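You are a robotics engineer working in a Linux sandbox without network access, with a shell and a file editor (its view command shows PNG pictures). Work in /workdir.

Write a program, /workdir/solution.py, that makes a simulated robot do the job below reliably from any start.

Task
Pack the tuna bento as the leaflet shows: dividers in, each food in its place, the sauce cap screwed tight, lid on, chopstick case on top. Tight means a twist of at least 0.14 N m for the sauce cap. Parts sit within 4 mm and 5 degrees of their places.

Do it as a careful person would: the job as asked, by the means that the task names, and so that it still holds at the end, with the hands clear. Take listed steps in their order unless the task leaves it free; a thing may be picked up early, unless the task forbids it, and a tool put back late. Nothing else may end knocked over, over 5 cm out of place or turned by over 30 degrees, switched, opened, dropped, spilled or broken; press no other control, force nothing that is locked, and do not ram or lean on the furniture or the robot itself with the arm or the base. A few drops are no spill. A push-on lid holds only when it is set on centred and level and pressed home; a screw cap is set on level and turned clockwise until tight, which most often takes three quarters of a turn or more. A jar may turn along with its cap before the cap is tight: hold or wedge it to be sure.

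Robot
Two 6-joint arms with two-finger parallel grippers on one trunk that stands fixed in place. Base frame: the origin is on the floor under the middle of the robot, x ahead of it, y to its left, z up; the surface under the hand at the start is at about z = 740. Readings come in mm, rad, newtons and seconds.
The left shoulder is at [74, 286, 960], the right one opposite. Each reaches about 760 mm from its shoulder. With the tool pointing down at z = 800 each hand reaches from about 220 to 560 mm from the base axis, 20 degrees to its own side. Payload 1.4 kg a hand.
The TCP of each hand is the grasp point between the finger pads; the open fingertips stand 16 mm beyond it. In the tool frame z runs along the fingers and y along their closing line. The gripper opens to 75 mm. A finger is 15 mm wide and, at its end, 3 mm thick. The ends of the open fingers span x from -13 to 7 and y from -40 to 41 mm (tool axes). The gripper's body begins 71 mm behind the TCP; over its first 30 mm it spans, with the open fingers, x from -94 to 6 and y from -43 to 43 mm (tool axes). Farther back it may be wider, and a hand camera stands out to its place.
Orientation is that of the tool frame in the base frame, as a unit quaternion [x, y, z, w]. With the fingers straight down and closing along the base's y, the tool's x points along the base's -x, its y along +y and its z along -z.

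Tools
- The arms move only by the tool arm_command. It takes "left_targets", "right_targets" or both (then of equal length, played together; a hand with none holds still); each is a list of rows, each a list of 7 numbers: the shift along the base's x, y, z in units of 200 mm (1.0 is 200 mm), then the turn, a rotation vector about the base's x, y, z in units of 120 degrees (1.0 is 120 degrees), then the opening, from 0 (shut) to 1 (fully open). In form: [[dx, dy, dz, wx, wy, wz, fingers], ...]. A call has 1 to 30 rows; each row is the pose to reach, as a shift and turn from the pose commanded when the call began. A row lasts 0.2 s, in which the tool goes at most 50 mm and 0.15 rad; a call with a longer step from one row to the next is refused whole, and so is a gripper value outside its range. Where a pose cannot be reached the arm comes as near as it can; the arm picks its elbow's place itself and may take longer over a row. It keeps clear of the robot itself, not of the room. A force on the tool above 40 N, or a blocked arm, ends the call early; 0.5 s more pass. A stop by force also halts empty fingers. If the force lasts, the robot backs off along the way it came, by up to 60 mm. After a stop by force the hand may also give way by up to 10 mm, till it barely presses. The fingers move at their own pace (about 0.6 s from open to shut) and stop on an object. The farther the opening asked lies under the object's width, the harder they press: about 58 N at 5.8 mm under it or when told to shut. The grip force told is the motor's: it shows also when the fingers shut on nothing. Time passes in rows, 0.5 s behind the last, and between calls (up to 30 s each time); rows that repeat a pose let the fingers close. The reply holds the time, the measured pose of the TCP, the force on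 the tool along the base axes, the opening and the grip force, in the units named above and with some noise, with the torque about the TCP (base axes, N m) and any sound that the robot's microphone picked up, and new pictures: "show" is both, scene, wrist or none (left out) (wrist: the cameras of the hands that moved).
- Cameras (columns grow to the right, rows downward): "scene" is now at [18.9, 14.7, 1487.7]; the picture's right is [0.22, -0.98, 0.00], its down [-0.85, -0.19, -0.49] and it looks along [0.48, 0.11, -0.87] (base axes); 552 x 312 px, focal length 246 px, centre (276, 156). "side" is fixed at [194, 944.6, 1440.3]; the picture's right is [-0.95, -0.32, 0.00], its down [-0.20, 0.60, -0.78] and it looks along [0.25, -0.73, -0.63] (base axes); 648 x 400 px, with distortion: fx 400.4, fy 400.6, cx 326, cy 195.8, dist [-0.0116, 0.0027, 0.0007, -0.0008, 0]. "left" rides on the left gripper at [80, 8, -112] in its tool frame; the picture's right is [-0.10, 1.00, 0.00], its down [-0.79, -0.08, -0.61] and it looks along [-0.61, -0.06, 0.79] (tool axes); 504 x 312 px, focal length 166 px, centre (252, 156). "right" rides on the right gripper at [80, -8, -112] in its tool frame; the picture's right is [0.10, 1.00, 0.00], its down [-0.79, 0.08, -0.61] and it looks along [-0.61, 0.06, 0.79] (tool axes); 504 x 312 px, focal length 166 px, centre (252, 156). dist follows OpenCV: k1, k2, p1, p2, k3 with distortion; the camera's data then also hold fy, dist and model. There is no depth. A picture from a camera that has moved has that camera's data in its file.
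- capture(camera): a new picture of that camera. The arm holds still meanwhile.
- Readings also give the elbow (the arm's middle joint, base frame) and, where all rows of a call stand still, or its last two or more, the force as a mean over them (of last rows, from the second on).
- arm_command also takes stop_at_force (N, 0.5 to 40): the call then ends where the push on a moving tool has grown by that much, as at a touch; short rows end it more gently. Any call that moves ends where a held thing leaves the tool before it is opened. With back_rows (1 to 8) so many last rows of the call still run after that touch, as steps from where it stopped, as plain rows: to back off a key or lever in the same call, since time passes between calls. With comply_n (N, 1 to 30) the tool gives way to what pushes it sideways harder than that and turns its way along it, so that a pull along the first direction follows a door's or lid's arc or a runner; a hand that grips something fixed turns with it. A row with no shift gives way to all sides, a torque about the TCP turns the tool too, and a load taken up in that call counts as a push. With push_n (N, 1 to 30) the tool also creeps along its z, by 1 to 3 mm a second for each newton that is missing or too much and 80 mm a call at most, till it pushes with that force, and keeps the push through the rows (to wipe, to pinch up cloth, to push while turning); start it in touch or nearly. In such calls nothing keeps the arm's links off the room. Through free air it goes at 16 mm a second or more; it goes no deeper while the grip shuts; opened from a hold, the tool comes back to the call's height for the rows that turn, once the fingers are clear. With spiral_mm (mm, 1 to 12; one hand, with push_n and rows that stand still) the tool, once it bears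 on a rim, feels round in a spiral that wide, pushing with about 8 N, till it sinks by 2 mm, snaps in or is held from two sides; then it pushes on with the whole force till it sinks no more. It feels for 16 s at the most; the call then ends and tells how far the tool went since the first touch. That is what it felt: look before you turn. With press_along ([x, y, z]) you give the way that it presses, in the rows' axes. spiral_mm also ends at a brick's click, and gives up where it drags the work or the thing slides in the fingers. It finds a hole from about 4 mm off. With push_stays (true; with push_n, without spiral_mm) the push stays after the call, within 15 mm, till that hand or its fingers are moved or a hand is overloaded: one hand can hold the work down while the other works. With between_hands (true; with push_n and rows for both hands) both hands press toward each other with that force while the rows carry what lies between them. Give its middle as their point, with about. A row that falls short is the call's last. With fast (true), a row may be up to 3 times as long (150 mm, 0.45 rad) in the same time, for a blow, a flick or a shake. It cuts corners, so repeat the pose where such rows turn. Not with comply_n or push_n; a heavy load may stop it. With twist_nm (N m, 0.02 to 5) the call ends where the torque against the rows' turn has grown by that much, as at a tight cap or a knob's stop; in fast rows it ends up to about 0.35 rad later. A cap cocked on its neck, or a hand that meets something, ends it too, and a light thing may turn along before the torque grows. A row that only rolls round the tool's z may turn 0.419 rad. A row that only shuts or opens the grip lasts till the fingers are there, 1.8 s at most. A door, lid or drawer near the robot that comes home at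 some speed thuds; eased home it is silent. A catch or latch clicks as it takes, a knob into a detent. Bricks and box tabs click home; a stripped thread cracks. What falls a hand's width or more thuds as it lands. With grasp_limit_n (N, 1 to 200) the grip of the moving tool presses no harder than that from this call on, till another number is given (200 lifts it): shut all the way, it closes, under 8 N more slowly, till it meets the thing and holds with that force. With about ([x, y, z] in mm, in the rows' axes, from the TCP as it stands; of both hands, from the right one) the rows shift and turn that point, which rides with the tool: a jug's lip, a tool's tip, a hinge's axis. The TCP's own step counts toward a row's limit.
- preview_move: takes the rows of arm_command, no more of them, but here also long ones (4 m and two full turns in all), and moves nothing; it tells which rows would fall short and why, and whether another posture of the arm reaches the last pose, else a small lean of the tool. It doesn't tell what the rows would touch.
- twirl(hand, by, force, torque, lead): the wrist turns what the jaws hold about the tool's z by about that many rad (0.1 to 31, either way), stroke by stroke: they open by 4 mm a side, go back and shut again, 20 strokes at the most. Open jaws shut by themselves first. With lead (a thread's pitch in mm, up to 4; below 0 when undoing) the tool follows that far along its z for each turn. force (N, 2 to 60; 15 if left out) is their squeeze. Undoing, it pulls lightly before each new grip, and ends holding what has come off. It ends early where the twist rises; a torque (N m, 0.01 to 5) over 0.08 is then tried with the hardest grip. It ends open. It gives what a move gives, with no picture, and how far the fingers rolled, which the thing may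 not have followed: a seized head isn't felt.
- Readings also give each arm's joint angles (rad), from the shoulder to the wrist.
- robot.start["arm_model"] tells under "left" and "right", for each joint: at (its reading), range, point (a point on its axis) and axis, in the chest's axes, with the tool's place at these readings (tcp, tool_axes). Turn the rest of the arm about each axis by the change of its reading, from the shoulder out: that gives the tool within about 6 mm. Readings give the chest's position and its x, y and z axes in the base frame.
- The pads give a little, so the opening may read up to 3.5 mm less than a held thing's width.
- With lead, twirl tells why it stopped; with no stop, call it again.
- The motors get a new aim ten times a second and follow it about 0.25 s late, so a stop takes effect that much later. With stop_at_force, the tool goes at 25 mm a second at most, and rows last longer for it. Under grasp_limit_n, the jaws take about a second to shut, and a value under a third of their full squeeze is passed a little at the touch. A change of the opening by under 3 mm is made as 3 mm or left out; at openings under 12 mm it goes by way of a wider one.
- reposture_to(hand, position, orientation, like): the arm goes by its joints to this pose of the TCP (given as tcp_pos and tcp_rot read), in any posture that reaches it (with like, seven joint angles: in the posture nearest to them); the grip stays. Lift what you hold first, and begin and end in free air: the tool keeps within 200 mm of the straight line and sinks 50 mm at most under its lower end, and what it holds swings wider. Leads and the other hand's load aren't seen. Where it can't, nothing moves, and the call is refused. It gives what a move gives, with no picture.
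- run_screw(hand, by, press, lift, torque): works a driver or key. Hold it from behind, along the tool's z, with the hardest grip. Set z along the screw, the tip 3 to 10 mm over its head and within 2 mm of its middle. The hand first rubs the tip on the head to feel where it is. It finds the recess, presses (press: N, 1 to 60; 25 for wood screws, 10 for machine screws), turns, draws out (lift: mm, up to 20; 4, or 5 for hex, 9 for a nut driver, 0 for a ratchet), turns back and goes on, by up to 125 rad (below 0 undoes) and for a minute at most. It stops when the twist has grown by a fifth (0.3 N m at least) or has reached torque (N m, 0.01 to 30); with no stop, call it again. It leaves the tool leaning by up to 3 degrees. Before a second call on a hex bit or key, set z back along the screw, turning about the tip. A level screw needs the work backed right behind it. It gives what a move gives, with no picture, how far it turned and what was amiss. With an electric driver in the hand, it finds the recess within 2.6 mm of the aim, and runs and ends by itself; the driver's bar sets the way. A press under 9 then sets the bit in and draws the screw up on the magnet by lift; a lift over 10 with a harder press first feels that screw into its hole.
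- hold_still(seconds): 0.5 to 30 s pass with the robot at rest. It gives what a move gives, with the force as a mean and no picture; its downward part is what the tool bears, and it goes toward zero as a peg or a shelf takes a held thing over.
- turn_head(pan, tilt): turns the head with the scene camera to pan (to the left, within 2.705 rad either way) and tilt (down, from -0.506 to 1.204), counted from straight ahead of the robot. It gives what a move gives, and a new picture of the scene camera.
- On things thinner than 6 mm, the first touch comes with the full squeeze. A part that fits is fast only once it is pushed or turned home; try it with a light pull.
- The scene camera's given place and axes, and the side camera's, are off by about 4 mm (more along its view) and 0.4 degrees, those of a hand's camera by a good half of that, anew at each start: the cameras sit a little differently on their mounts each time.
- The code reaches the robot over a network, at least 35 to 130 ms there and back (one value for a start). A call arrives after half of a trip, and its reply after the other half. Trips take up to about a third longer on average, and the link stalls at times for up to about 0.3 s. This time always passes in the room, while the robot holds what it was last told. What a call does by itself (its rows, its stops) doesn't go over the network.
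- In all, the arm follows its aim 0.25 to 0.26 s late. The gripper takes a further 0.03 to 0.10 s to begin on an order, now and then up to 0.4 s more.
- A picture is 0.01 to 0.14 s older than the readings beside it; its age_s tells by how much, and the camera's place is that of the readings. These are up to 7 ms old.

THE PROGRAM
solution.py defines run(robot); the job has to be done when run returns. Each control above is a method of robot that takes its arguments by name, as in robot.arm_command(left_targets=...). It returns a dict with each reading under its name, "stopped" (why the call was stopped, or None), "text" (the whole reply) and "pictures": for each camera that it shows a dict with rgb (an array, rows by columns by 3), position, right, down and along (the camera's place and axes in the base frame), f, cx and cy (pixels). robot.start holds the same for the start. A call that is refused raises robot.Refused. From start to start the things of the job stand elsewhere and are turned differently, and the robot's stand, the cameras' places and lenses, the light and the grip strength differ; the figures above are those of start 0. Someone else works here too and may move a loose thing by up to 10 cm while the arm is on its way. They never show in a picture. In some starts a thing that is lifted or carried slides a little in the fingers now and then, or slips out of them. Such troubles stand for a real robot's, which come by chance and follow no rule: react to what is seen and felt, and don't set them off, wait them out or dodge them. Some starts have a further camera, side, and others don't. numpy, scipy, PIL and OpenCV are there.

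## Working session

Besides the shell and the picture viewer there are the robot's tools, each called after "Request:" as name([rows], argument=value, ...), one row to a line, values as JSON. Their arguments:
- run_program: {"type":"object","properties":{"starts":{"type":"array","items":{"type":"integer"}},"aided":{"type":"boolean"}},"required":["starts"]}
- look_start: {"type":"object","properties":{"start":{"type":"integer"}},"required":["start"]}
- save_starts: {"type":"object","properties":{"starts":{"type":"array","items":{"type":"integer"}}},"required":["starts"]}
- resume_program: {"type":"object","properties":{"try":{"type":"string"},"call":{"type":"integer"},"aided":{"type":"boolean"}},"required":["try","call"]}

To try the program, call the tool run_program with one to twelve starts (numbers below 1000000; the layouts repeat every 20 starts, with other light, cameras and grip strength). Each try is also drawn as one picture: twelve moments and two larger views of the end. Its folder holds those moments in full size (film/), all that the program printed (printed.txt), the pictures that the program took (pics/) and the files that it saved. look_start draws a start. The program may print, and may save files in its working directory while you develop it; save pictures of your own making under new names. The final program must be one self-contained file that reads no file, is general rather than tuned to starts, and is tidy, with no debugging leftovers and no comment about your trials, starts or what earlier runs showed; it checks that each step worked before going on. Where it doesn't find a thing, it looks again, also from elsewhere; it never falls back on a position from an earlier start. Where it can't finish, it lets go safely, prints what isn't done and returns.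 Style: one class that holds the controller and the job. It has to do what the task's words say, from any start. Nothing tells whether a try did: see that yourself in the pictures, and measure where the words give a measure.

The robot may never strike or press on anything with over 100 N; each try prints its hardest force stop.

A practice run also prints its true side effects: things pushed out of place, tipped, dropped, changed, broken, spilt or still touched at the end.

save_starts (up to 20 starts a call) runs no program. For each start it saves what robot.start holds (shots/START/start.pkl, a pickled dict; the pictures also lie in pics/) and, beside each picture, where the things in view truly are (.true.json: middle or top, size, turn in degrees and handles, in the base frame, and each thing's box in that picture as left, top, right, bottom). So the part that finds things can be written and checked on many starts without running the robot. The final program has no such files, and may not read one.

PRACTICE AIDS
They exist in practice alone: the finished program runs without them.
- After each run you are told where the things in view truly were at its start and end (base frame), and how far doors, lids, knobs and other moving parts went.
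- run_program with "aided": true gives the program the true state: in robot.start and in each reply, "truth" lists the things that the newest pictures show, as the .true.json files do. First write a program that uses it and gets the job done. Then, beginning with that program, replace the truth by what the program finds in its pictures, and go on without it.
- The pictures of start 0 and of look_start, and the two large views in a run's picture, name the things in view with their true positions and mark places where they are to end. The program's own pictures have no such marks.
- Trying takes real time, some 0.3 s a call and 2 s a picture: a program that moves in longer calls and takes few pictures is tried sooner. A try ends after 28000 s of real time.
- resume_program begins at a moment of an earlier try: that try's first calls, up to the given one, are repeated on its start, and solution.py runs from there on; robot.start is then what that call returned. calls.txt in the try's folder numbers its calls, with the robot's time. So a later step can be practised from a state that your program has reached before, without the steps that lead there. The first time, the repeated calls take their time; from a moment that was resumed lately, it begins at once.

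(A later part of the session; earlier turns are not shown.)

```bash
cd /workdir && cat src/35_hands.py
```

```text
    def set_room(self, rack):
        """The board, the table, the leaflet and the wall, by the pose of the long divider's place in the rack."""
        rack = shift(*rack[:2, 3], BOARD_Z + 17) @ turn(2, yaw_of(rack))
        self.board = rack @ shift(57.6, 0, -22)
        self.floors = [(self.board, BOARD_HALF, 0), (shift(0, 0, TABLE_Z - 50), np.array([2e3, 2e3, 50]), 0)]
        self.fixtures = [(rack @ shift(x, y, -12), np.array([8.0, 7, 5]), 0)
                         for x, span in ((0, 70), (-38, 49), (-76, 49)) for y in (-span, span)]
        self.leaflet = (rack @ shift(278, 0, -27) @ turn(1, 28 * DEG) @ shift(10, 0, 165), np.array([10.0, 235, 140]), 0)
        self.fixtures += [self.leaflet, (rack @ shift(0, -800, 0), np.array([900.0, 100, 900]), 0),
                          (shift(0, 0, 700), np.array([165.0, 480, 195]), 0)]
        self.fixtures += [(shift(x, y, 900), np.array([radius, radius, height]), radius)
                          for x, y, radius, height in ((60, 300, 75.0, 140), (60, -300, 75.0, 140), (0, 0, 60.0, 700))]

    # ------------------------------------------------------------ choosing grips and spots

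    def crowding(self, tools, widths, thing):
        """How hard it is for the open hand to get to these poses round the thing, and the best openings for it."""
        slack, balls = np.array([[1.5], [4], [7], [10]]), hand_points(0)
        openings = np.minimum(widths + 2 * slack + np.zeros(len(tools)), 75)
        ways = backed(tools, np.array([0, 8, 20, 36])[:, None, None])
        gaps = (distances(carry(ways, opened(balls, openings)), self.solids([thing])) - balls[:, 3]).min(0)
        costs = 0.3 * (5 - gaps.min(-1)).clip(0) + 0.4 * (2.5 - gaps.min(-1)).clip(0) + 0.12 * (15 - gaps[..., -len(BODY_POINTS):].min(-1)).clip(0)
        costs = np.where(np.minimum.accumulate(gaps.min(-1)) > 0.5, costs + 0.08 * (10 - slack), np.inf)[1:]
        return costs.min(0), openings[1 + costs.argmin(0), np.arange(len(tools))]

    def rough_draws(self, hand, thing, anchors, figures):
        """Seeks grips that come at the thing askew, for where it lies at the end of the arm's reach."""
        low = np.array([-0.7, -0.42, -0.55, -1, 0] if thing.shape.small else [-0.7, 0, -0.26, 0, 0])
        high = np.array([1.25, 0.42, 0.55, 1, 1] if thing.shape.small else [0.9, 0, 0.26, 0, 0])
        rows, draws = self.rng.integers(len(anchors), size=4000), self.rng.uniform(low, high, (4000, 5))
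        pose, balls, solids = self.where(thing), hand_points(0, 30), self.solids([thing])
        for step in (0.12, 0.06, 0.03, 0.015, 0.01):
            poses, _, costs = grip_poses(anchors[rows], figures[rows], draws)
            tools = pose @ poses
            q = self.rough_joints(hand, tools)
            short = norm((forward(hand, inverse(hand, tools)) - tools)[:, :3, 3], axis=1)
            short += 25 * np.maximum(0.2 - joint_margin(q), 0.75 - q[:, 2]).clip(0)
            points = carry(tools, opened(balls, figures[rows, 0] + 14))
            costs = costs + 0.5 * short + 0.5 * (4 - (distances(points, solids) - balls[:, 3]).min(1)).clip(0)
            best = np.argsort(costs)[:100]
            rows, draws = np.tile(rows[best], 15), np.tile(draws[best], (15, 1))
            draws[100:] = (draws[100:] + step * (high - low) * self.rng.standard_normal((1400, 5))).clip(low, high)
        return rows[:300], draws[:300]

    def grips(self, hand, thing, rough):
        """The grips that this hand can take on the thing, about in the order of their cost."""
        if thing.holder in SIDE:
            if thing.holder == hand:
                yield SimpleNamespace(held=inv(thing.pose), width=self.arms[hand].width, least=0, cost=0)
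            return
        pose = self.where(thing)
        anchors, figures = handles(thing.kind, pose)
        rows, pitch = grid(np.arange(len(anchors)), PITCHES)
        draws = np.c_[pitch, np.zeros((len(rows), 4))]
        if rough:
            rows, draws = map(np.concatenate, zip((rows, draws), self.rough_draws(hand, thing, anchors, figures)))
        poses, held, least = grip_poses(anchors[rows], figures[rows], draws)
        least += self.awkwardness(hand, pose @ poses) + 2.5 * thing.ambiguous * (figures[rows, 0] > 40)
        least[np.isinf(self.awkwardness(hand, backed(pose @ poses, HOVER)))] = np.inf
        for failed in thing.shunned:
            least += 1.5 * (norm(untwist(inv(failed) @ pose @ poses) / [20, 20, 20, 0.5, 0.5, 0.5], axis=1) < 1)
        order = np.argsort(least)[:np.isfinite(least).sum()]
        for first in range(0, len(order), 50):
            some = order[first:first + 50]
            costs, openings = self.crowding(pose @ poses[some], figures[rows[some], 0] + 14 * abs(draws[some, 1]), thing)
            for k, cost, opening in zip(some, costs, openings):
                if np.isfinite(cost):
                    yield SimpleNamespace(pose=poses[k], held=held[k], width=figures[rows[k], 0], opening=opening,
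                                          least=least[k], cost=least[k] + cost)

    def plan(self, hand, thing, goals, rough=False, bound=np.inf):
        """The cheapest way to take the thing and set it down at one of the poses that goals(grip) offers."""
        best, worst = None, 50 if thing.holder == hand and not thing.shape.small else np.inf
        for grip in islice(self.grips(hand, thing, rough), 600):
            if grip.least >= bound:
                break
            poses, costs = goals(grip)
            tools = poses @ grip.held
            costs = costs + grip.cost + self.awkwardness(hand, tools)
            some = np.argsort(costs)[:min(8, (costs < bound).sum())]
            if len(some):
                costs = (costs[some] + self.crowding(tools[some], grip.width, thing)[0].clip(0, worst)
                         + 0.3 * self.awkwardness(hand, shift(z=HOVER) @ tools[some]))
                if costs.min() < bound:
                    bound = costs.min()
                    best = SimpleNamespace(hand=hand, grip=grip, goal=poses[some[costs.argmin()]], cost=bound)
        return best

    def seats(self, thing):
        """The goals that put the thing in its place in the box.  The cap also has to be turned there."""
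        poses = self.where(self.box) @ thing.place @ turn(2, np.arange(0, 2 * np.pi, thing.shape.period or np.pi / 12))
        free, rate = (0.11, 35) if thing.kind in CAPPED else (0.3 if thing.shape.period else 0.15, 8)

        def goals(grip):
            cramped = thing is self.cap and max(14 - (self.awkwardness('left', poses @ grip.held) < 1).sum(), 0)
            return poses, rate * max(tilt_of(grip.held @ FLIP) - free, 0) + 0.45 * cramped

        return goals

    def stands(self, thing, up):
        """The goals that stand a small thing on the board for the left hand, with this axis of it upward."""
        spots = carry(self.board, np.c_[tuple(grid(np.arange(-138, 139, 12), np.arange(-410, 411, 12), [5]))])
        room = distances(spots + [0, 0, 6], self.solids([thing], floor=False))
        costs = (norm(spots[:, :2] - [60, 300], axis=1) - 400).clip(0) / 60 + (48 - room).clip(0) / 8
        costs += (55 - distances(spots, [(self.where(self.box), self.box.shape.half + 20, 0)])).clip(0) / 10
        costs = np.where(room > 32, costs, np.inf)
        if thing.holder != 'left':
            costs += (norm(spots[:, :2] - [60, -300], axis=1) - 440).clip(0) / 80
        chosen = []
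        while len(chosen) < 14 and np.isfinite(costs.min()):
            chosen.append(np.r_[spots[costs.argmin()], costs.min()])
            costs[norm(spots - chosen[-1][:3], axis=1) < 35] = np.inf
        x, y, z, costs = np.reshape(chosen, (-1, 4)).T[..., None]
        heading, incline, pitch = grid(np.arange(18) * np.pi / 9, [0, -0.3, 0.3][:3 if thing.ambiguous else 1], PITCHES)
        tools, corners = turn(2, heading) @ turn(0, incline) @ turn(1, pitch) @ FLIP, corner_points(thing.shape)

        def goals(grip):
            turns = tools @ inv(grip.held)
            turns[:, :3, 3] = 0
            lean = np.arccos((turns[:, 2, :3] @ up).clip(-1, 1))
            some = lean < np.where(incline, 0.15, 0.42)
            poses = shift(x, y, z - carry(turns[some], corners)[..., 2].min(1)) @ turns[some]
            return poses.reshape(-1, 4, 4), (costs + (6 * lean + abs(incline))[some]).ravel()

        return goals

    def flat_poses(self, thing, ys):
        """Poses in which a large thing lies level with the board, about the left arm."""
        x, y, yaw = grid(np.arange(-175, 171, 15), ys, np.arange(12) * np.pi / 12)
        return self.board @ shift(x, y, 5 + thing.shape.half[2]) @ turn(2, yaw)

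    def footprint(self, thing, poses):
        x, y, z = thing.shape.half
        return carry(poses, np.c_[tuple(grid(np.linspace(-x, x, 13), np.linspace(-y, y, int(y / 10) + 2), [7 - z]))])

    def sidings(self, thing, taken, gone=()):
        """Poses in which the lid or the case lies safely out of the way, and their costs.  taken holds further
        things with the poses that they are to have; those that are gone don't count where they are now."""
        poses = self.flat_poses(thing, np.arange(-150, 640, 15))
        far = norm(poses[:, :2, 3] - [60, 300], axis=1)
        corners = carry(poses, corner_points(thing.shape, 999))
        local, beyond = carry(inv(self.board), corners), self.beyond_board(corners).max(1)
        on_table = (local[..., 1].min(1) > BOARD_HALF[1] + 8) & (local[..., 1].max(1) < 730)
        on_board = (beyond < -4) | (self.beyond_board(poses[:, :3, 3]) < -45)
        costs = (far - 450).clip(0) / 60 + 0.7 * (on_board & (beyond > 0))
        poses[on_table, 2, 3] += TABLE_Z - BOARD_Z
        keep = (on_table & (local[..., 0].min(1) > -178) | on_board) & (far < 620)
        solids = self.solids([thing, *gone], floor=False) + [(pose, other.shape.half, 0) for other, pose in taken]
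        room = distances(self.footprint(thing, poses[keep]), solids).min(1)
        return poses[keep][room > 12], (costs[keep] + (30 - room).clip(0) / 12)[room > 12]

    def clearing(self, berth, things):
        """What it costs to get these things out of the way of a box at this pose, and where they would go."""
        cost, taken = 0, [(self.box, berth)]
        for k, thing in enumerate(things):
            poses, costs = self.sidings(thing, taken, things[:k])
            if not len(poses):
                return np.inf, taken
            cost, taken = cost + costs.min(), taken + [(thing, poses[costs.argmin()])]
        return cost, taken

    def box_costs(self, poses):
        """How hard it would be for the left hand to fill a box at these poses."""
        u, v, heading = np.array([(u, v, heading) for v in (-43, 43) for u, heading in (
            (-99, 0), (-63, np.pi), (63, 0), (99, np.pi))]).T
        tools = poses[:, None, None] @ shift(u, v) @ turn(2, heading) @ turn(1, np.array([[0], [0.2], [-0.2]])) @ FLIP
        costs = self.awkwardness('left', tools) + [[0], [0.5], [0.5]]
        across = poses[:, None, None] @ shift([-40, 40], 0, 13) @ turn(2, np.array([[1], [-1]]) * np.pi / 2) @ FLIP
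        costs = np.c_[costs.min(1), self.awkwardness('left', across).min(1)].clip(0, 8)
        return 2 * costs.mean(1) + costs.max(1)

    # ------------------------------------------------------------ taking and setting down

    def confirm(self, view, thing):
        """Observes the thing, allowing for a small shift if it isn't where it was."""
        if self.observe(view, thing):
            return True
        before, size = self.cov.copy(), thing.shape.half.max()
        if thing.holder in SIDE:
            self.cov[np.ix_(thing.rows, thing.rows)] += 25 * self.arms[thing.holder].sliding
        else:
            flat = thing.shape.small or self.beyond_board(carry(self.where(thing), corner_points(thing.shape, 60))).max() < 0
            self.loosen(thing, 5, *(0, 0) if flat else (2, 2 / size), 4 / size)
        if self.observe(view, thing):
            return True
        self.cov = before
        return False

    def mistrust(self, thing):
        """Something is amiss at this thing: it is to be looked at anew, and so is what may have got next to it."""
        for other in self.known():
            near = norm((self.where(other) - self.where(thing))[:3, 3]) < 150
            other.doubtful = other.doubtful or other is thing or near and other.shape.small and other.holder is None

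    def obscure(self, thing, hand):
        """A red divider doesn't show against the box's red lining, and the fingers hide too much of a food that they hold."""
        if thing.kind.endswith('divider'):
            return self.in_box(carry(self.where(thing), corner_points(thing.shape, 60))).any()
        return thing.holder == hand and thing.shape.small and thing.kind not in CAPPED

    def look(self, hand, needed=(), others=()):
        """Takes a picture in which the needed things have to be seen; the others are observed if they show."""
        view = self.picture(hand)
        for thing in others:
            if self.obscure(thing, hand):
                continue
            if thing.holder == hand or self.shown(view, thing) > 0.4:
                self.confirm(view, thing)
        for thing in needed:
            if not self.confirm(view, thing):
                thing.doubtful = True
                raise RuntimeError(f'the {thing.kind} is not where it was')
        return view

    def look_round(self, view, point, without):
        """Checks on the small things near this point."""
        for thing in self.known(without):
            loose = thing.holder not in SIDE and (not thing.seated or thing is self.pot)
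            if thing.shape.small and loose and norm(self.where(thing)[:2, 3] - point[:2]) < 85:
                if self.shown(view, thing) > 0.85 and not self.confirm(view, thing) and thing.holder is None:
                    thing.doubtful = True

    def aim(self, hand, target, watch, tolerance=FINE, looks=3):
        """Brings the tool to target(), looking anew at the watched things after each move."""
        self.look(hand, others=watch)
        for _ in range(looks):
            if abs(self.miss(hand, target()) / tolerance).max() < 1.2:
                break
            self.settle(hand, target(), tolerance)
            self.look(hand, others=watch)

    def reach(self, hand, tool, opening=None):
        self.use(hand)
        if not self.travel(hand, self.joints_for(hand, tool), opening):
            raise RuntimeError(f'the {hand} hand finds no free way')

    def approach(self, hand, tool, speed=50):
        if not self.slide(hand, tool, speed):
            raise RuntimeError(f'the {hand} hand was stopped on its way')

    def withdraw(self, hand, distance=HOVER):
        if not self.slide(hand, backed(self.tool(hand), distance)):
            self.slide(hand, backed(self.tool(hand), distance / 2) @ shift(z=-distance / 2))

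    def fingers(self, hand, opening, **options):
        arm = self.arms[hand]
        if arm.command is None:
            self.regain_command(hand)
        self.play(hand, [arm.command] * 3, opening, **options)
        return arm.width

    def grasp(self, hand, thing, grip):
        """Closes on the thing; its pose is from now on kept in the tool's frame."""
        arm, askew = self.arms[hand], abs(untwist(inv(grip.pose) @ grip.held)[3:])
        width = self.fingers(hand, 0, grasp_limit_n=SQUEEZE.get(thing.kind, SOFT_SQUEEZE))
        give = 5 if thing.kind in SQUEEZE else 9
        if not max(grip.width - give, 0.8) < width < grip.width + 3.5 + 25 * askew.sum():
            self.fingers(hand, grip.opening)
            self.mistrust(thing)
            raise RuntimeError(f'the fingers did not close on the {thing.kind} as they should')
        slip = untwist(inv(self.tool(hand)) @ self.where(thing) @ grip.pose) * [1, 0, 1, 0, 1, 0]
        pose = twist(slip) @ inv(grip.held)
        lever = np.eye(6)
        lever[:3, 3:] = np.cross(pose[:3, 3], np.eye(3))
        lever = np.kron(np.eye(2), pose[:3, :3].T) @ lever
        size = max(thing.shape.half.max(), 25)
        wobble = np.array([0.5 / size + 0.005, 1.2 / size, 0.3 / size]) + 0.7 * askew
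        cov, arm.sliding = (lever @ np.diag(np.square(spreads)) @ lever.T
                            for spreads in ([0.8, 0.4, 0.9, *wobble], [0.4, 0.1, 1.0, 0.002, 0.9 / size, 0.002]))
        for each in (cov, arm.sliding) * (not thing.shape.period):
            each[5], each[:, 5] = 0, 0
        self.assume(thing, self.tool(hand) @ pose, cov, hand)
        arm.hold = max(0.55 * grip.width if grip.width > 10 else 0, 0.7)
        if thing.kind == 'rice ball' and askew.sum() >= 0.1:
            thing.ambiguous = True
        if thing.ambiguous and grip.width < 40:
            self.gauge(thing, grip, askew.sum() < 0.1)
        thing.tumbled, thing.seated, thing.shunned = False, False, []

    def gauge(self, thing, grip, straight_on):
        """A thing that looks the same on its side is then narrower between the pads.  One that is held by its
        corners is wider; it is taken to be rolled a little, so that it gets set down off that edge."""
        arm, roll = self.arms[thing.holder], np.eye(4)
        width = arm.width + 0.25 * arm.squeeze
        if width > 2 * thing.shape.half[0] + 2:
            roll = turn(1, 0.3)
        elif straight_on:
            thing.ambiguous = False
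            roll = turn(1, np.pi / 2 * ((width < NARROW[thing.kind]) != (grip.width < NARROW[thing.kind])))
        axes, cov = np.kron(np.eye(2), roll[:3, :3]), self.cov[np.ix_(thing.rows, thing.rows)]
        self.assume(thing, self.where(thing) @ roll, axes.T @ cov @ axes, thing.holder)
        arm.sliding = axes.T @ arm.sliding @ axes

    def find_end(self, hand, divider):
        """Looks straight down on a divider's end, which tells where it is along its length."""
        eye = (inv(self.where(divider)) @ self.tool(hand) @ CAMERA_MOUNT[hand])[0, 3]
        way = self.where(divider)[:3, 0] * (np.sign(eye) * (divider.shape.half[0] + 8) - eye)
        self.slide(hand, shift(*way) @ self.tool(hand))
        view = self.look(hand, [divider])
        off = lengthwise(view, divider.shape, inv(self.camera(view)) @ self.where(divider))
        if abs(off) > 2:
            divider.pose = divider.pose @ shift(off)
            self.cov[divider.rows[0], divider.rows[0]] += 6

    def take(self, thing, way):
        """Comes down on the thing and closes the fingers on it."""
        hand, grip = way.hand, way.grip
        at = lambda up: backed(self.where(thing) @ grip.pose, up)
        by_box = thing is not self.box and distances(at(0)[:3, 3], [(self.where(self.box), self.box.shape.half, 0)]) < 59
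        watch = [self.box] * bool(by_box) + [thing]
        self.reach(hand, at(HOVER), grip.opening)
        fresh, self.examined = self.examined is thing, None
        view = self.look(hand, [thing] * (not fresh), watch if fresh else watch[:-1])
        self.look_round(view, self.where(thing)[:3, 3], [thing])
        if thing in self.dividers:
            self.find_end(hand, thing)
        if np.isinf(self.crowding(at(0)[None], grip.width, thing)[0] + self.awkwardness(hand, at(0))):
            raise RuntimeError(f'the {thing.kind} has to be taken another way')
        thing.shunned.append(at(0))
        top = carry(self.where(thing), corner_points(thing.shape))[:, 2].max()
        near = min(top + 7 - (at(0) @ [0, 0, 16, 1])[2], HOVER - 10)
        self.approach(hand, at(near))
        self.aim(hand, lambda: at(near), watch, FINE * max(1, (grip.opening - grip.width) / 9))
        self.approach(hand, at(0), 40)
        self.aim(hand, lambda: at(0), watch, FINE * 1.3, 1)
        if norm(self.miss(hand, at(0))[:3]) > 6:
            self.mistrust(thing)
            raise RuntimeError(f'the fingers do not get round the {thing.kind}')
        thing.origin = self.where(thing)
        self.grasp(hand, thing, grip)

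    def pick(self, thing, way):
        if thing.holder != way.hand:
            self.take(thing, way)
            self.withdraw(way.hand, HOVER + 25 * (thing is self.box))
            self.arms[way.hand].lifted = self.tool(way.hand)
            if not self.obscure(thing, way.hand):
                self.look_at_load(way.hand)

    def look_at_load(self, hand, needed=()):
        """Things may slide in the fingers on the way: sees anew how the held one lies."""
        thing = self.held(hand)
        self.cov[np.ix_(thing.rows, thing.rows)] += self.arms[hand].sliding
        return self.look(hand, needed, [thing])

    def over(self, hand, goal, holder, up):
        """The tool's pose that holds its load this far over a goal, given in the holder's frame."""
        return self.frame(holder) @ shift(z=up) @ goal @ inv(self.held(hand).pose)

    def release(self, hand, goal, holder, sideways):
        """Lets go of the load, which is taken to come to rest level at about the goal, and draws back."""
        thing, arm = self.held(hand), self.arms[hand]
        cost, opening = self.crowding(self.tool(hand)[None] @ shift(z=-2), arm.width, thing)
        goal, size = self.frame(holder) @ goal, thing.shape.half.max()
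        level, height = levelled(thing.shape, goal)
        pose = shift(*self.where(thing)[:2, 3], carry(goal, corner_points(thing.shape))[:, 2].min() + height)
        pose = pose @ turn(2, yaw_of(self.where(thing) @ inv(goal))) @ shift(*-level[:3, 3]) @ level
        self.assume(thing, pose, self.spread(thing, pose, sideways, 0.5, min(0.6 / size, 0.01), sideways / size), holder)
        if holder == 'box':
            self.loosen(self.box, 0.5, 0, 0, 0.004)
        self.fingers(hand, opening[0] if np.isfinite(cost[0]) else arm.width + 7)
        self.withdraw(hand)

    def set_down(self, hand, goal):
        """Sets the load down on the board or the table."""
        thing = self.held(hand)
        self.reach(hand, self.over(hand, goal, None, HOVER + 25 * (thing is self.box)))
        self.take_bearings(self.look_at_load(hand))
        if thing is self.box:
            goal = shift(*0.7 * (goal - self.where(thing))[:2, 3]) @ goal
        self.approach(hand, self.over(hand, goal, None, 8))
        if thing is not self.box:
            self.settle(hand, self.over(hand, goal, None, 8), FINE * [3, 3, 1.3, 3, 3, 3])
        self.approach(hand, self.over(hand, goal, None, -3 * (thing is self.box)), 25)
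        self.leave(hand, goal)

    def leave(self, hand, goal):
        """Lets go of the load on the board or the table, and sees that it stays there."""
        thing = self.held(hand)
        self.release(hand, goal, None, 4)
        if not thing.shape.small:
            pose = self.where(thing)
            self.assume(thing, *self.resting(thing, pose, thing.shape.half[2])[0])
        thing.doubtful = thing.tumbled = not self.confirm(self.picture(hand), thing)
```

```bash
cd /workdir && cat src/40_job.py
```

```text
    # ------------------------------------------------------------ putting things in their places

    def sits(self, thing):
        return thing.seated and not thing.doubtful

    def misfit(self, thing):
        """How far a thing in the box is from its place: sideways, in height, and by tilt or turn in degrees."""
        off = inv(thing.place) @ thing.pose
        turned = abs(wrap(yaw_of(off), thing.shape.period)) if thing.shape.period else 0
        return np.array([norm(off[:2, 3]), abs(off[2, 3]), max(tilt_of(off), turned) / DEG])

    def overhead(self, thing):
        """The tool's pose that has the camera straight over the thing, and shows it and most of the box."""
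        heading, pitch, height = grid(np.arange(24) * np.pi / 12, [0.15, 0.35], [222, 250])
        tools = (shift(*self.where(thing)[:2, 3], BOARD_Z + height + 20 * (thing is self.case))
                 @ turn(2, heading) @ turn(1, pitch) @ FLIP @ shift(*-CAMERA_MOUNT['left'][:3, 3]))
        rim = carry(self.where(self.box), corner_points(self.box.shape, 20))
        shows = in_sight('left', tools, rim[rim[:, 2] > BOARD_Z + 30]).mean(1)
        if thing is self.case:
            shows += 2 * in_sight('left', tools, carry(self.where(thing), corner_points(thing.shape, 60))).all(1)
        way = abs(self.rough_joints('left', tools) - self.arms['left'].q) @ [1, 1, 1, 1, 1, 0.3]
        costs = self.awkwardness('left', tools) + 0.4 * way - 3 * shows
        return tools[np.argmin(costs + (15 - self.clearance(tools, self.bulk('left', 75))).clip(0))]

    def inspect(self, things):
        """Looks straight down on each of these things in the box, and judges whether it is in its place.

        One that was found there before is judged a little more mildly.
        """
        for thing in things:
            self.reach('left', self.overhead(thing), 75)
            view = self.look('left', [self.box])
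            self.check_dividers(view)
            flat = self.where(self.box) @ shift(*thing.pose[:2, 3], thing.place[2, 3]) @ turn(2, yaw_of(thing.pose))
            seen, contrast = centre_on(view, thing.shape, inv(self.camera(view)) @ flat)
            if contrast > 0.115 and thing.kind not in ('pot', 'case'):
                self.assume(thing, self.camera(view) @ seen, self.spread(thing, flat, 0.4, 0.3, 0.005, 0.012), 'box')
            else:
                self.loosen(thing, 2, 2.5 if thing is self.case else 0.3, 0.01, 1.5 / thing.shape.half.max())
                thing.doubtful = thing.tumbled = not self.confirm(view, thing)
            limits = [6, 3, 6] if thing.kind == 'pot' else [3.3, 5.5, 3.9] if thing.seated else [2.8, 5.5, 3.2]
            thing.seated = (self.misfit(thing) < limits).all()

    def check_dividers(self, view):
        """Only their joints hold the short dividers, so a push may swivel them."""
        for divider in self.dividers[1:] * (self.box.kind == 'divided box'):
            angle = swivel(view, inv(self.camera(view)) @ self.where(self.box) @ divider.place)
            if abs(angle) > 3.5 * DEG and divider.tries < 3:
                divider.pose, divider.seated = divider.place @ turn(2, angle), False

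    def square_up(self, divider):
        """Takes a swivelled divider by the top of one end and turns it back, then checks on what stands beside it."""
        self.unload('left')
        grips = turn(2, np.array([0, np.pi])) @ shift(-62, 0, 27) @ FLIP
        tools = self.where(self.box) @ np.array([[divider.pose], [divider.place]]) @ grips
        room = self.clearance(tools, hand_points(20), [divider])
        grip = grips[np.argmin((self.awkwardness('left', tools) + 0.3 * (6 - room).clip(0)).sum(0))]
        at = lambda pose, up: self.where(self.box) @ shift(z=up) @ pose @ grip
        divider.tries += 1
        self.reach('left', at(divider.pose, HOVER), 20)
        self.look('left', [self.box])
        for up in (16, 0):
            self.approach('left', at(divider.pose, up), 30)
            self.aim('left', lambda: at(divider.pose, up), [self.box], FINE * 1.3)
        self.fingers('left', 0, grasp_limit_n=15)
        self.approach('left', at(divider.place, 0), 10)
        self.aim('left', lambda: at(divider.place, 0), [self.box])
        self.fingers('left', 16)
        self.withdraw('left')
        divider.pose, divider.seated = divider.place, True
        self.inspect([thing for thing in self.packed if thing.shape.small and self.sits(thing)])

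    def leeway(self, thing, goal, reach, heights):
        """The goal, shifted along the box by up to this much to where the thing has most room on its way down."""
        steps = np.linspace(-reach, reach, 17)
        poses = self.where(self.box) @ shift(steps, 0, np.array(heights)[:, None]) @ goal
        room = distances(carry(poses, corner_points(thing.shape)), self.solids([thing], floor=False)).min((0, 2))
        return shift(steps[np.argmax(np.minimum(room, 9) - 0.1 * abs(steps))]) @ goal

    def come_over(self, thing, goal, up, tolerance=FINE):
        """Brings the load to this height over its goal in the box, and aims it there."""
        self.reach('left', self.over('left', goal, 'box', max(up + 10, 62)))
        view = self.look_at_load('left', [self.box])
        self.look_round(view, (self.where(self.box) @ goal)[:3, 3], [thing])
        self.approach('left', self.over('left', goal, 'box', up))
        self.aim('left', lambda: self.over('left', goal, 'box', up), [self.box, thing], tolerance)

    def lay_in(self, thing, goal):
        """Sets a food, a cup or the pot on the floor of the box.  One that touches down early has slid in the fingers."""
        self.come_over(thing, self.leeway(thing, goal, 8, [8, 25, 42]), 40, FINE * [1, 1, 2, 1.5, 1.5, 1])
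        self.approach('left', self.over('left', self.leeway(thing, goal, 8, [8, 25]), 'box', 9), 35)
        goal = self.leeway(thing, goal, 0.8, [8])
        self.look('left', others=[self.box])
        height = lambda: (self.where(thing) - self.where(self.box) @ goal)[2, 3]
        if height() < 14:
            self.approach('left', self.over('left', goal, 'box', 2.5), 20)
        if height() > 12:
            thing.pose = inv(self.tool('left')) @ shift(z=-9) @ self.where(thing)
            self.withdraw('left')
            self.stand(thing)
            raise RuntimeError(f'the {thing.kind} does not get down to its place')
        up = height() if height() > 6 else 2.5
        self.aim('left', lambda: self.over('left', goal, 'box', up), [self.box], FINE * [0.9, 0.9, 1.5, 1.3, 1.3, 1])
        self.release('left', goal, 'box', 2)
        self.inspect([thing] + [other for other in self.packed if other.shape.small and self.sits(other)
                                and norm((other.place - thing.place)[:2, 3]) < 45])

    def offsets(self, thing, goal):
        """How far each corner of the load is from where it would be at the goal, along the goal's axes."""
        self.look_at_load('left', [self.box])
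        corners = corner_points(thing.shape)
        return carry(inv(self.where(self.box) @ goal) @ self.where(thing), corners) - corners

    def work_in(self, divider, goal, up):
        """Lowers the divider to this height over its goal, or pushes it home if that is below 0.
        Where it catches on a rib, both its ends are wiggled under a light push."""
        self.approach('left', self.over('left', goal, 'box', up), 25)
        for width in (4, 7, 10, None):
            top = self.offsets(divider, goal)[:, 2].max()
            if top < max(up + 5, 3.5):
                return
            if width is None:
                raise RuntimeError(f'the {divider.kind} does not go in')
            along, one, other = width * np.sin(np.outer([2, 1, 1.5], np.linspace(0, 4 * np.pi, 37)))
            poses = goal @ shift(along / 3, (one + other) / 2) @ turn(2, (one - other) / (2 * divider.shape.half[0]))
            self.follow('left', self.joints_for('left', self.over('left', poses, 'box', top - 9)))
            self.loosen(self.box, 1.5, 0, 0, 0.015)
            self.approach('left', self.over('left', goal, 'box', up), 25)

    def slot_in(self, divider, goal):
        if self.obscure(divider, 'left'):
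            self.reach('left', shift(z=30) @ self.arms['left'].lifted)
            self.look_at_load('left')
        self.come_over(divider, goal, 52)
        self.approach('left', self.over('left', goal, 'box', 38), 25)
        self.aim('left', lambda: self.over('left', goal, 'box', 38), [self.box], FINE * [0.8, 0.6, 1, 1, 0.6, 0.4])
        for up in (20, 6, -16):
            self.work_in(divider, goal, up)
        self.approach('left', self.over('left', goal, 'box', 0), 25)
        if abs(self.offsets(divider, goal)[:, 1]).max() > 4.5:
            raise RuntimeError(f'the {divider.kind} stands beside its slot')
        self.release('left', goal, 'box', 1)
        self.assume(divider, self.where(self.box) @ goal, np.diag(FINE**2) / 4, 'box')
        divider.seated = True
        if all(each.seated for each in self.dividers):
            self.box.kind, self.box.shape = 'divided box', SHAPES['divided box']

    def press_on(self, lid, goal):
        """The lid hides the rim and fits closely: one corner is hooked in first and draws the box into line."""
        corner, hinge = np.array([118.6, 83.1, -5]), unit(np.array([-118.6, 83.1, 0]))

        def hooked(tilt, along, up):
            pose = goal @ shift(*corner + [along, along, 0]) @ twist(np.r_[0, 0, 0, tilt * hinge]) @ shift(*-corner)
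            return self.over('left', pose, 'box', up)

        self.reach('left', self.over('left', goal @ shift(-80 * np.sign(lid.pose[0, 0])), 'box', 62))
        self.look_at_load('left', [self.box])
        self.come_over(lid, goal, 55, FINE * 2)
        self.approach('left', hooked(0.07, -3, 14))
        self.settle('left', hooked(0.07, -3, 14), FINE * [0.8, 0.8, 1, 0.5, 0.4, 0.4])
        for step in ((0.07, -3, -1), (0.07, 4, -1), (0, 4, -2), (0, 0, -6)):
            self.approach('left', hooked(*step), 15)
        self.play('left', [self.arms['left'].command] * 25, push_n=28, press_along=[0, 0, -1])
        self.regain_command('left')
        if (inv(self.where(self.box) @ goal) @ self.where(lid))[2, 3] > 2.5:
            raise RuntimeError('the lid does not go home')
        self.release('left', goal, 'box', 1)
        for thing in self.things:
            if thing.holder == 'box':
                thing.pose, thing.holder, thing.ignored = None, None, True
        self.box.kind, self.box.shape, self.packed = 'closed box', SHAPES['closed box'], []
        self.loosen(self.box, 3, 0, 0, 0.02)
        self.look('left', [self.box])

    def lay_on(self, case, goal):
        """One long edge of the case goes in between the rails first, and leans on one of them while the rest follows."""
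        def rolled(angle, aside, up):
            pose = goal @ shift(0, side * (11 + aside), -9) @ turn(0, -side * angle) @ shift(0, -side * 11, 9)
            return self.over('left', pose, 'box', up)

        side = np.sign((inv(self.where(self.box) @ goal) @ [60, 300, 960, 1])[1])
        self.come_over(case, goal, 26, FINE * 2)
        self.approach('left', rolled(0.25, -3.5, 17), 30)
        self.aim('left', lambda: rolled(0.25, -3.5, 17), [self.box], FINE * [1, 1.2, 1.2, 1.5, 0.7, 0.7], 2)
        for step in ((0.25, -3.5, 6.5), (0.25, 3, 6.5), (0, 3, 5), (0, 0, 1)):
            self.approach('left', rolled(*step), 15)
        self.release('left', goal, 'box', 1.5)
        self.inspect([case])

    # ------------------------------------------------------------ the sauce cap

    def stroke(self, goal):
        """The cap's poses, clockwise, through the longest turn that the wrist can make at this goal."""
        goals = shift(*goal[:3, 3]) @ turn(2, np.arange(0, 2 * np.pi, 0.1))
        tools = self.over('left', goals, 'box', 0)
        costs, roll = self.awkwardness('left', tools), inverse('left', tools)[:, 5]
        easy = [k for k in np.argsort(-roll) if costs[k] < max(1.6, costs.min() + 1)]
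        arc = max(np.split(easy, np.flatnonzero(np.diff(roll[easy]) < -0.3) + 1), key=len)
        if len(arc) < 8:
            raise RuntimeError('the wrist cannot turn the cap there')
        return goals[arc]

    def sees_pot(self, goal):
        """Holds the cap over its goal, so that the camera looks past it, and tells whether the pot stands below."""
        self.reach('left', self.over('left', goal, 'box', 62) @ shift(x=-25))
        view = self.look_at_load('left', [self.box])
        for spread in (2, 7):
            self.loosen(self.pot, spread)
            if self.confirm(view, self.pot):
                return True
        return False

    def set_on(self, arc):
        """Hooks the cap's skirt over the neck on one side, draws the pot into line with it, and levels it.
        Returns a short piece of the arc that begins there."""
        def hooked(tilt, aside, up):
            pose = shift(*(self.pot.pose - arc[0])[:2, 3]) @ arc[first] @ heading
            return self.over('left', pose @ shift(0, side * aside) @ turn(0, -side * tilt) @ inv(heading), 'box', up)

        heading = turn(2, yaw_of(inv(self.cap.pose) @ FLIP))
        first, side = grid(np.arange(max(len(arc) - 17, 1)), [-1, 1])
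        tools = np.array([hooked(0.25, 5.5, 16), hooked(0.25, 5.5, 0), hooked(0, -5, -3)])
        hand = carry(tools, hand_points(self.arms['left'].width)[:, :3])
        room = distances(hand, self.solids([self.cap, self.pot])).min((0, 2))
        best = np.argmin(self.awkwardness('left', tools).max(0) + 0.4 * (9 - room).clip(0) + 0.01 * first)
        first, side = first[best], side[best]
        self.reach('left', self.over('left', arc[first], 'box', 45))
        self.approach('left', hooked(0.25, 5.5, 16))
        self.aim('left', lambda: hooked(0.25, 5.5, 9), [self.box], FINE * [1, 1, 1, 2, 2, 3])
        for step in ((0.25, 5.5, 0), (0.25, -1, 0), (0, -1, -5)):
            self.approach('left', hooked(*step), 15)
        return arc[first:first + 18]

    def turn_down(self, arc):
        """Turns what the left hand holds along the arc, pressing so that the pot doesn't turn along too soon."""
        self.approach('left', self.over('left', arc[0], 'box', -22), 40)
        self.follow('left', self.joints_for('left', self.over('left', arc, 'box', -22)))
        self.approach('left', self.over('left', arc[-1], 'box', -3))
        self.withdraw('left', 65)

    def reshape_pot(self, kind):
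        """The pot counts as one thing with its cap while that is on it."""
        pot = self.pot
        rise = shift(z=SHAPES[kind].half[2] - pot.shape.half[2])
        pot.kind, pot.shape, pot.place = kind, SHAPES[kind], pot.place @ rise

    def close_pot(self):
        """Fetches the cap and turns it onto the pot's thread.  It has caught once the pot comes up with it."""
        cap, pot = self.cap, self.pot
        cap.place = shift(z=19.3) @ pot.place
        if self.fetch(cap) is None:
            return
        arc = self.stroke(cap.place)
< truncated lines 254-299 >
...)):
                self.approach('right', grip(back, lower))
                self.aim('right', lambda: grip(back, lower), [pot], FINE * (1.3 + back / 30), 2)
                if not back and self.hold_pot():
                    return self.twist_tight(turned)
            raise RuntimeError('the right hand does not find the pot under the cap')
        finally:
            self.fingers('right', 62)
            self.slide('right', self.tool('right') @ shift(z=-130), 90)

    def hold_pot(self):
        """Closes the right hand on the pot.  It opens again if it meets the cap, which is wider."""
        width = self.fingers('right', 0, grasp_limit_n=30)
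        if width < 5:
            self.cap_came_off()
        if not 30 < width < 35.9:
            self.fingers('right', 62)
        return 30 < width < 35.9

    def twist_tight(self, turned):
        """Twists stroke by stroke, till the torque has stopped the wrist twice at about the same angle."""
        stops = 0
        for _ in range(14):
            start = untwist(inv(turned(0)) @ self.tool('left'))[5]
            path = self.joints_for('left', turned(np.arange(start + 0.02, 0.1, 0.02)[:28]))
            stopped = not self.follow('left', path, twist_nm=TIGHT)
            now = untwist(inv(turned(0)) @ self.tool('left'))[5]
            stops = stops + 1 if stopped and (not stops or now - start < 0.2) else int(stopped)
            if stops == 2:
                return True
            if now > -0.3:
                self.fingers('right', 50)
                self.approach('left', turned(-0.8))
                if not self.hold_pot():
                    break
        return False

    # ------------------------------------------------------------ getting things within reach

    def stand(self, thing):
        """Moves a small thing to the board near the left hand: upright if that can be done, else half way there or
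        as it lies.  Returns whether a hand could take it."""
        upward = lambda: resting_frame(thing.shape, self.where(thing))[:3, 2]
        aims = [(np.eye(3)[2], False, 0)] + [(np.eye(3)[0], False, 0)] * bool(upward()[2] < -0.5)
        best, bound = None, 22
        for up, rough, extra in aims + [(upward(), True, 1 if upward()[2] > 0.5 else 6)]:
            goals = self.stands(thing, up)
            for hand in SIDE if bound > 4 or not rough else ():
                way = self.plan(hand, thing, goals, rough, bound - extra)
                if way is not None:
                    best, bound = (way, up), way.cost + extra
        if best is not None:
            way, up = best
            unsure = thing.kind == 'tuna' and abs(upward()[2]) < 0.5
            self.pick(thing, way)
            ways = [self.plan(way.hand, thing, self.stands(thing, each)) for each in (up, upward())]
            self.set_down(way.hand, (ways[0] or ways[1] or way).goal)
            if unsure:
                thing.doubtful = thing.tumbled = True
        return best is not None

    def stage(self, thing):
        """Brings a small thing within easy reach, or else a neighbour that is in the hand's way."""
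        apart = lambda other: norm((self.where(other) - self.where(thing))[:3, 3])
        loose = [other for other in self.known([thing]) if other.shape.small and not other.seated and apart(other) < 80]
        if not any(self.stand(each) for each in [thing] + sorted(loose, key=apart)):
            thing.doubtful = thing.holder not in SIDE
            raise RuntimeError(f'no hand can take the {thing.kind}')

    def unload(self, hand):
        """Puts down what the hand holds at a free spot, or else where it was taken."""
        thing = self.held(hand)
        if thing is None or thing.shape.small and self.stand(thing):
            return
        way = None
        if not (thing.shape.small or thing is self.box):
            poses, costs = self.sidings(thing, [])
            way = self.plan(hand, thing, either_way(poses, costs))
        self.set_down(hand, thing.origin if way is None else way.goal)

    def shove(self, thing, poses, costs):
        """Carries a large thing to one of these poses."""
        goals = either_way(poses, costs)
        way = self.plan('left', thing, goals, True)
        if way is None:
            thing.doubtful = thing.holder not in SIDE
            raise RuntimeError(f'the {thing.kind} cannot be moved')
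        self.pick(thing, way)
        self.set_down('left', (self.plan('left', thing, goals) or way).goal)

    def place_box(self):
        """One step towards having the box where the left hand reaches all of it; True once it is there."""
        self.unload('left')
        self.clear_doubts([self.box, self.lid, self.case])
        poses = self.flat_poses(self.box, np.arange(-150, 360, 15))
        poses = np.r_[[self.where(self.box)], poses[norm(poses[:, :2, 3] - [60, 300], axis=1) < 490]]
        points, movable = self.footprint(self.box, poses), [self.lid, self.case]
        room = distances(points, self.solids([self.box] + movable, floor=False)).min(1)
        in_way = np.array([distances(points, [(self.where(thing), thing.shape.half, 0)]).min(1) < 10 for thing in movable])
        costs = self.box_costs(poses) + (self.beyond_board(points).max(1) + 5).clip(0) / 12
        costs[0], in_way[:, 0] = costs[0] - 1.2, False
        costs[1:] += (np.where(room > 22, (35 - room).clip(0) / 15, np.inf) + [1.0, 0.6] @ in_way)[1:]
        options = []
        for k in np.argsort(costs)[:25]:
            if all(costs[k] < option[0] for option in options):
                extra, taken = self.clearing(poses[k], [thing for thing, hit in zip(movable, in_way[:, k]) if hit])
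                options.append((costs[k] + 0.4 * extra, k, taken))
        _, best, taken = min(options, key=lambda option: option[0])
        if len(taken) > 1:
            thing, _ = taken.pop(1)
            self.shove(thing, *self.sidings(thing, taken))
        elif best:
            good = (costs < costs[best] + 0.5) & ~in_way.any(0) & (np.arange(len(poses)) > 0)
            self.shove(self.box, poses[good], 3 * (costs[good] - costs[best]))
        self.box_cost = self.box_costs(poses[best][None])[0]
        return not best

    def drag_box(self):
        """Slides the box with its contents back into easier reach, if there is a free way."""
        box, start = self.box, self.where(self.box)
        x, y, yaw = grid(np.arange(-120, 121, 15), np.arange(-120, 121, 15), np.arange(-4, 5) * 0.2)
        on_way = lambda share, k: shift(share * x[k], share * y[k]) @ start @ turn(2, share * yaw[k])
        poses, solids = on_way(1, slice(None)), self.solids([box], floor=False)
        costs = self.box_costs(poses) + (self.beyond_board(self.footprint(box, poses)).max(1) + 5).clip(0) / 12
        costs += 0.004 * np.hypot(x, y) + 0.5 * abs(yaw)
        now = self.box_costs(start[None])[0]
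        some = np.flatnonzero(costs < now - 0.5)
        needed = min(distances(self.footprint(box, start), solids).min() - 1, 12)
        for share in (1, 0.75, 0.5, 0.25):
            some = some[distances(self.footprint(box, on_way(share, some)), solids).min(1) > needed]
        way = self.plan('left', box, lambda grip: (poses[some], 3 * costs[some]), True) if len(some) else None
        if way is not None:
            self.take(box, way)
            self.slide('left', self.over('left', way.goal, None, 1), 30)
            self.leave('left', way.goal)
        self.box_cost = self.box_costs(self.where(box)[None])[0]

    def face_fan(self):
        """Turns the box's frame so that its front is the wall with the gold fan."""
        x, z = grid(np.r_[-12:13:4, -60:-39:4, 40:61:4], np.arange(-2, 11, 3))
        towards = np.sign((inv(self.box.pose) @ [60, 300, 0, 1])[1])
        points = carry(self.box.pose, np.c_[x, np.full(len(x), 88.5 * towards), z])
        tools, shows = self.outlooks('left', points, (810, 930), 30000)
        eyes = (tools @ CAMERA_MOUNT['left'])[:, :3, 3]
        rays = eyes - points.mean(0)
        worth = shows.all(1) * towards * (rays @ self.box.pose[:3, 1]) / norm(rays, axis=1)**2
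        for k in np.argsort(-worth)[:min(60, (worth > 0).sum())]:
            clear = self.clearance(tools[k], self.bulk('left', 75)) > 20
            if clear and not hidden(eyes[k], points, self.blocks(without=[self.box])).any():
                self.reach('left', tools[k], 75)
                view = self.look('left', [self.box])
                pixels = project(view, carry(inv(self.camera(view)), points))
                if look_up(view, pixels)[1].mean() > 0.9:
                    gold = cv2.remap(view.colour, *pixels.T[:, None].astype(np.float32), cv2.INTER_LINEAR)[0, :, 1]
                    fan = np.median(gold[abs(x) < 20]) - np.median(gold[abs(x) > 20]) > 25
                    self.front = turn(2, np.pi * (fan == (towards > 0)))
                    return True
        return False

    # ------------------------------------------------------------ the job

    def clear_doubts(self, needed):
        """Finds the needed things, and then whatever else the hands might run into unawares."""
        for thing in needed:
            self.locate(thing)
        for thing in self.things:
            if not thing.ignored:
                with suppress(RuntimeError):
                    self.locate(thing)

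    def fetch(self, thing):
        """Takes the thing with the left hand, fit for its place; or else brings it nearer and returns None."""
        for hand in SIDE:
            if self.held(hand) is not thing:
                self.unload(hand)
        self.clear_doubts([self.box, thing])
        strayed = self.box.shape.lined and self.box_costs(self.where(self.box)[None])[0] > self.box_cost + 1.5
        if strayed and (thing.shape.small or thing.holder != 'left'):
            self.unload('left')
            return self.drag_box()
        bound = (2.5 if thing is self.lid else 5) + 3 * max(thing.tries - thing.shape.small, 0)
        way = self.plan('left', thing, self.seats(thing), not thing.shape.small, bound)
        thing.tries += way is None
        if way is not None and not thing.ambiguous:
            self.pick(thing, way)
            thing.tries = 0
            return inv(self.where(self.box)) @ (self.plan('left', thing, self.seats(thing)) or way).goal
        if thing.shape.small:
            self.stage(thing)
        elif thing.holder == 'left' or thing not in self.dividers:
            self.shove(thing, *self.sidings(thing, []))
        return None

    def fill(self):
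        """One step for the first of the things packed so far that isn't in its place; True once they all are."""
        self.clear_doubts([self.box] + self.packed)
        thing = next((thing for thing in self.packed if not self.sits(thing)), None)
        if thing in self.dividers and self.box.kind == 'divided box':
            self.square_up(thing)
            return False
        loose = thing and thing.holder == 'box' and not thing.ambiguous and (thing.shape.small or thing is self.case)
        if loose and (self.misfit(thing) < [7, 4, 10]).all():
            self.unload('left')
            self.inspect([thing])
        goal = self.fetch(thing) if thing and not self.sits(thing) else None
        if goal is not None:
            fit = {'long divider': self.slot_in, 'short divider': self.slot_in, 'lid': self.press_on, 'case': self.lay_on}
            fit.get(thing.kind, self.lay_in)(thing, goal)
        return all(map(self.sits, self.packed))

    def attempt(self, name, step, *arguments):
        """Repeats a step until it reports success, backing off after each setback."""
        for _ in range(20):
            try:
                if step(*arguments):
                    return
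            except RuntimeError as setback:
                print(f'{name}: {setback}')
                self.back_off()
        raise RuntimeError(f'{name} did not succeed')

    def back_off(self):
        """Lifts the hands off the work.  A large thing may have swung in the fingers, so it is lifted further."""
        for hand in SIDE:
            thing = self.held(hand)
            large = thing is not None and not thing.shape.small
            if self.tool(hand)[2, 3] < BOARD_Z + 85 + 30 * large:
                with suppress(RuntimeError):
                    self.withdraw(hand, HOVER + 35 * large)
                if large:
                    self.cov[np.ix_(thing.rows, thing.rows)] += 16 * self.arms[hand].sliding

    def pack(self, kind):
        """Puts all things of a kind in their places, the nearest first."""
        for x, y, yaw in PLACES[kind]:
            free = [thing for thing in self.things if thing.kind == kind and thing.place is None]
            thing = max(free, key=lambda thing: -1e3 if thing.pose is None else self.where(thing)[1, 3] - self.where(thing)[0, 3])
            z = LID_Z if thing is self.lid else self.box_level() - BOARD_Z - 27.5 + thing.shape.half[2]
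            thing.place = self.front @ shift(x, y, z) @ turn(2, yaw * DEG)
            self.packed.append(thing)
            self.attempt(f'placing the {kind}', self.fill)

    def check_over(self):
        self.inspect([thing for thing in self.packed if thing.shape.small and self.sits(thing)])
        return self.fill()

    def steps(self):
        """The leaflet's steps, each with what it achieves."""
        def packing(*kinds):
            return lambda: [self.pack(kind) for kind in kinds]

        return [('finding the things', self.survey),
                ('setting the box ready', lambda: self.attempt('moving the box', self.place_box)),
                ('fitting the dividers', packing('long divider', 'short divider')),
                ('finding the front of the box', lambda: self.attempt('looking for the fan', self.face_fan)),
                ('filling the back row', packing('tuna', 'omelette', 'rice ball')),
                ('filling the front row', packing('ginger cup', 'bean cup', 'roll', 'pot')),
                ('screwing the cap tight', lambda: self.attempt('sealing the pot', self.seal_pot)),
                ('checking the filling', lambda: self.attempt('checking the filling', self.check_over)),
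                ('pressing the lid on', packing('lid')),
                ('laying the chopstick case on top', packing('case'))]

    def clear_hands(self):
        """Puts down whatever is held and takes both hands away from the work."""
        for hand in SIDE:
            with suppress(RuntimeError, self.robot.Refused):
                self.unload(hand)
            with suppress(RuntimeError, self.robot.Refused):
                self.back_off()
                self.travel(hand, PARKED[hand], 75)

    def work(self):
        steps = self.steps()
        try:
            while steps:
                steps[0][1]()
                steps.pop(0)
            print('The bento is packed.')
        except Exception as trouble:
            print(f'Giving up: {trouble}. Not done: ' + '; '.join(name for name, _ in steps) + '.')
        self.clear_hands()
```

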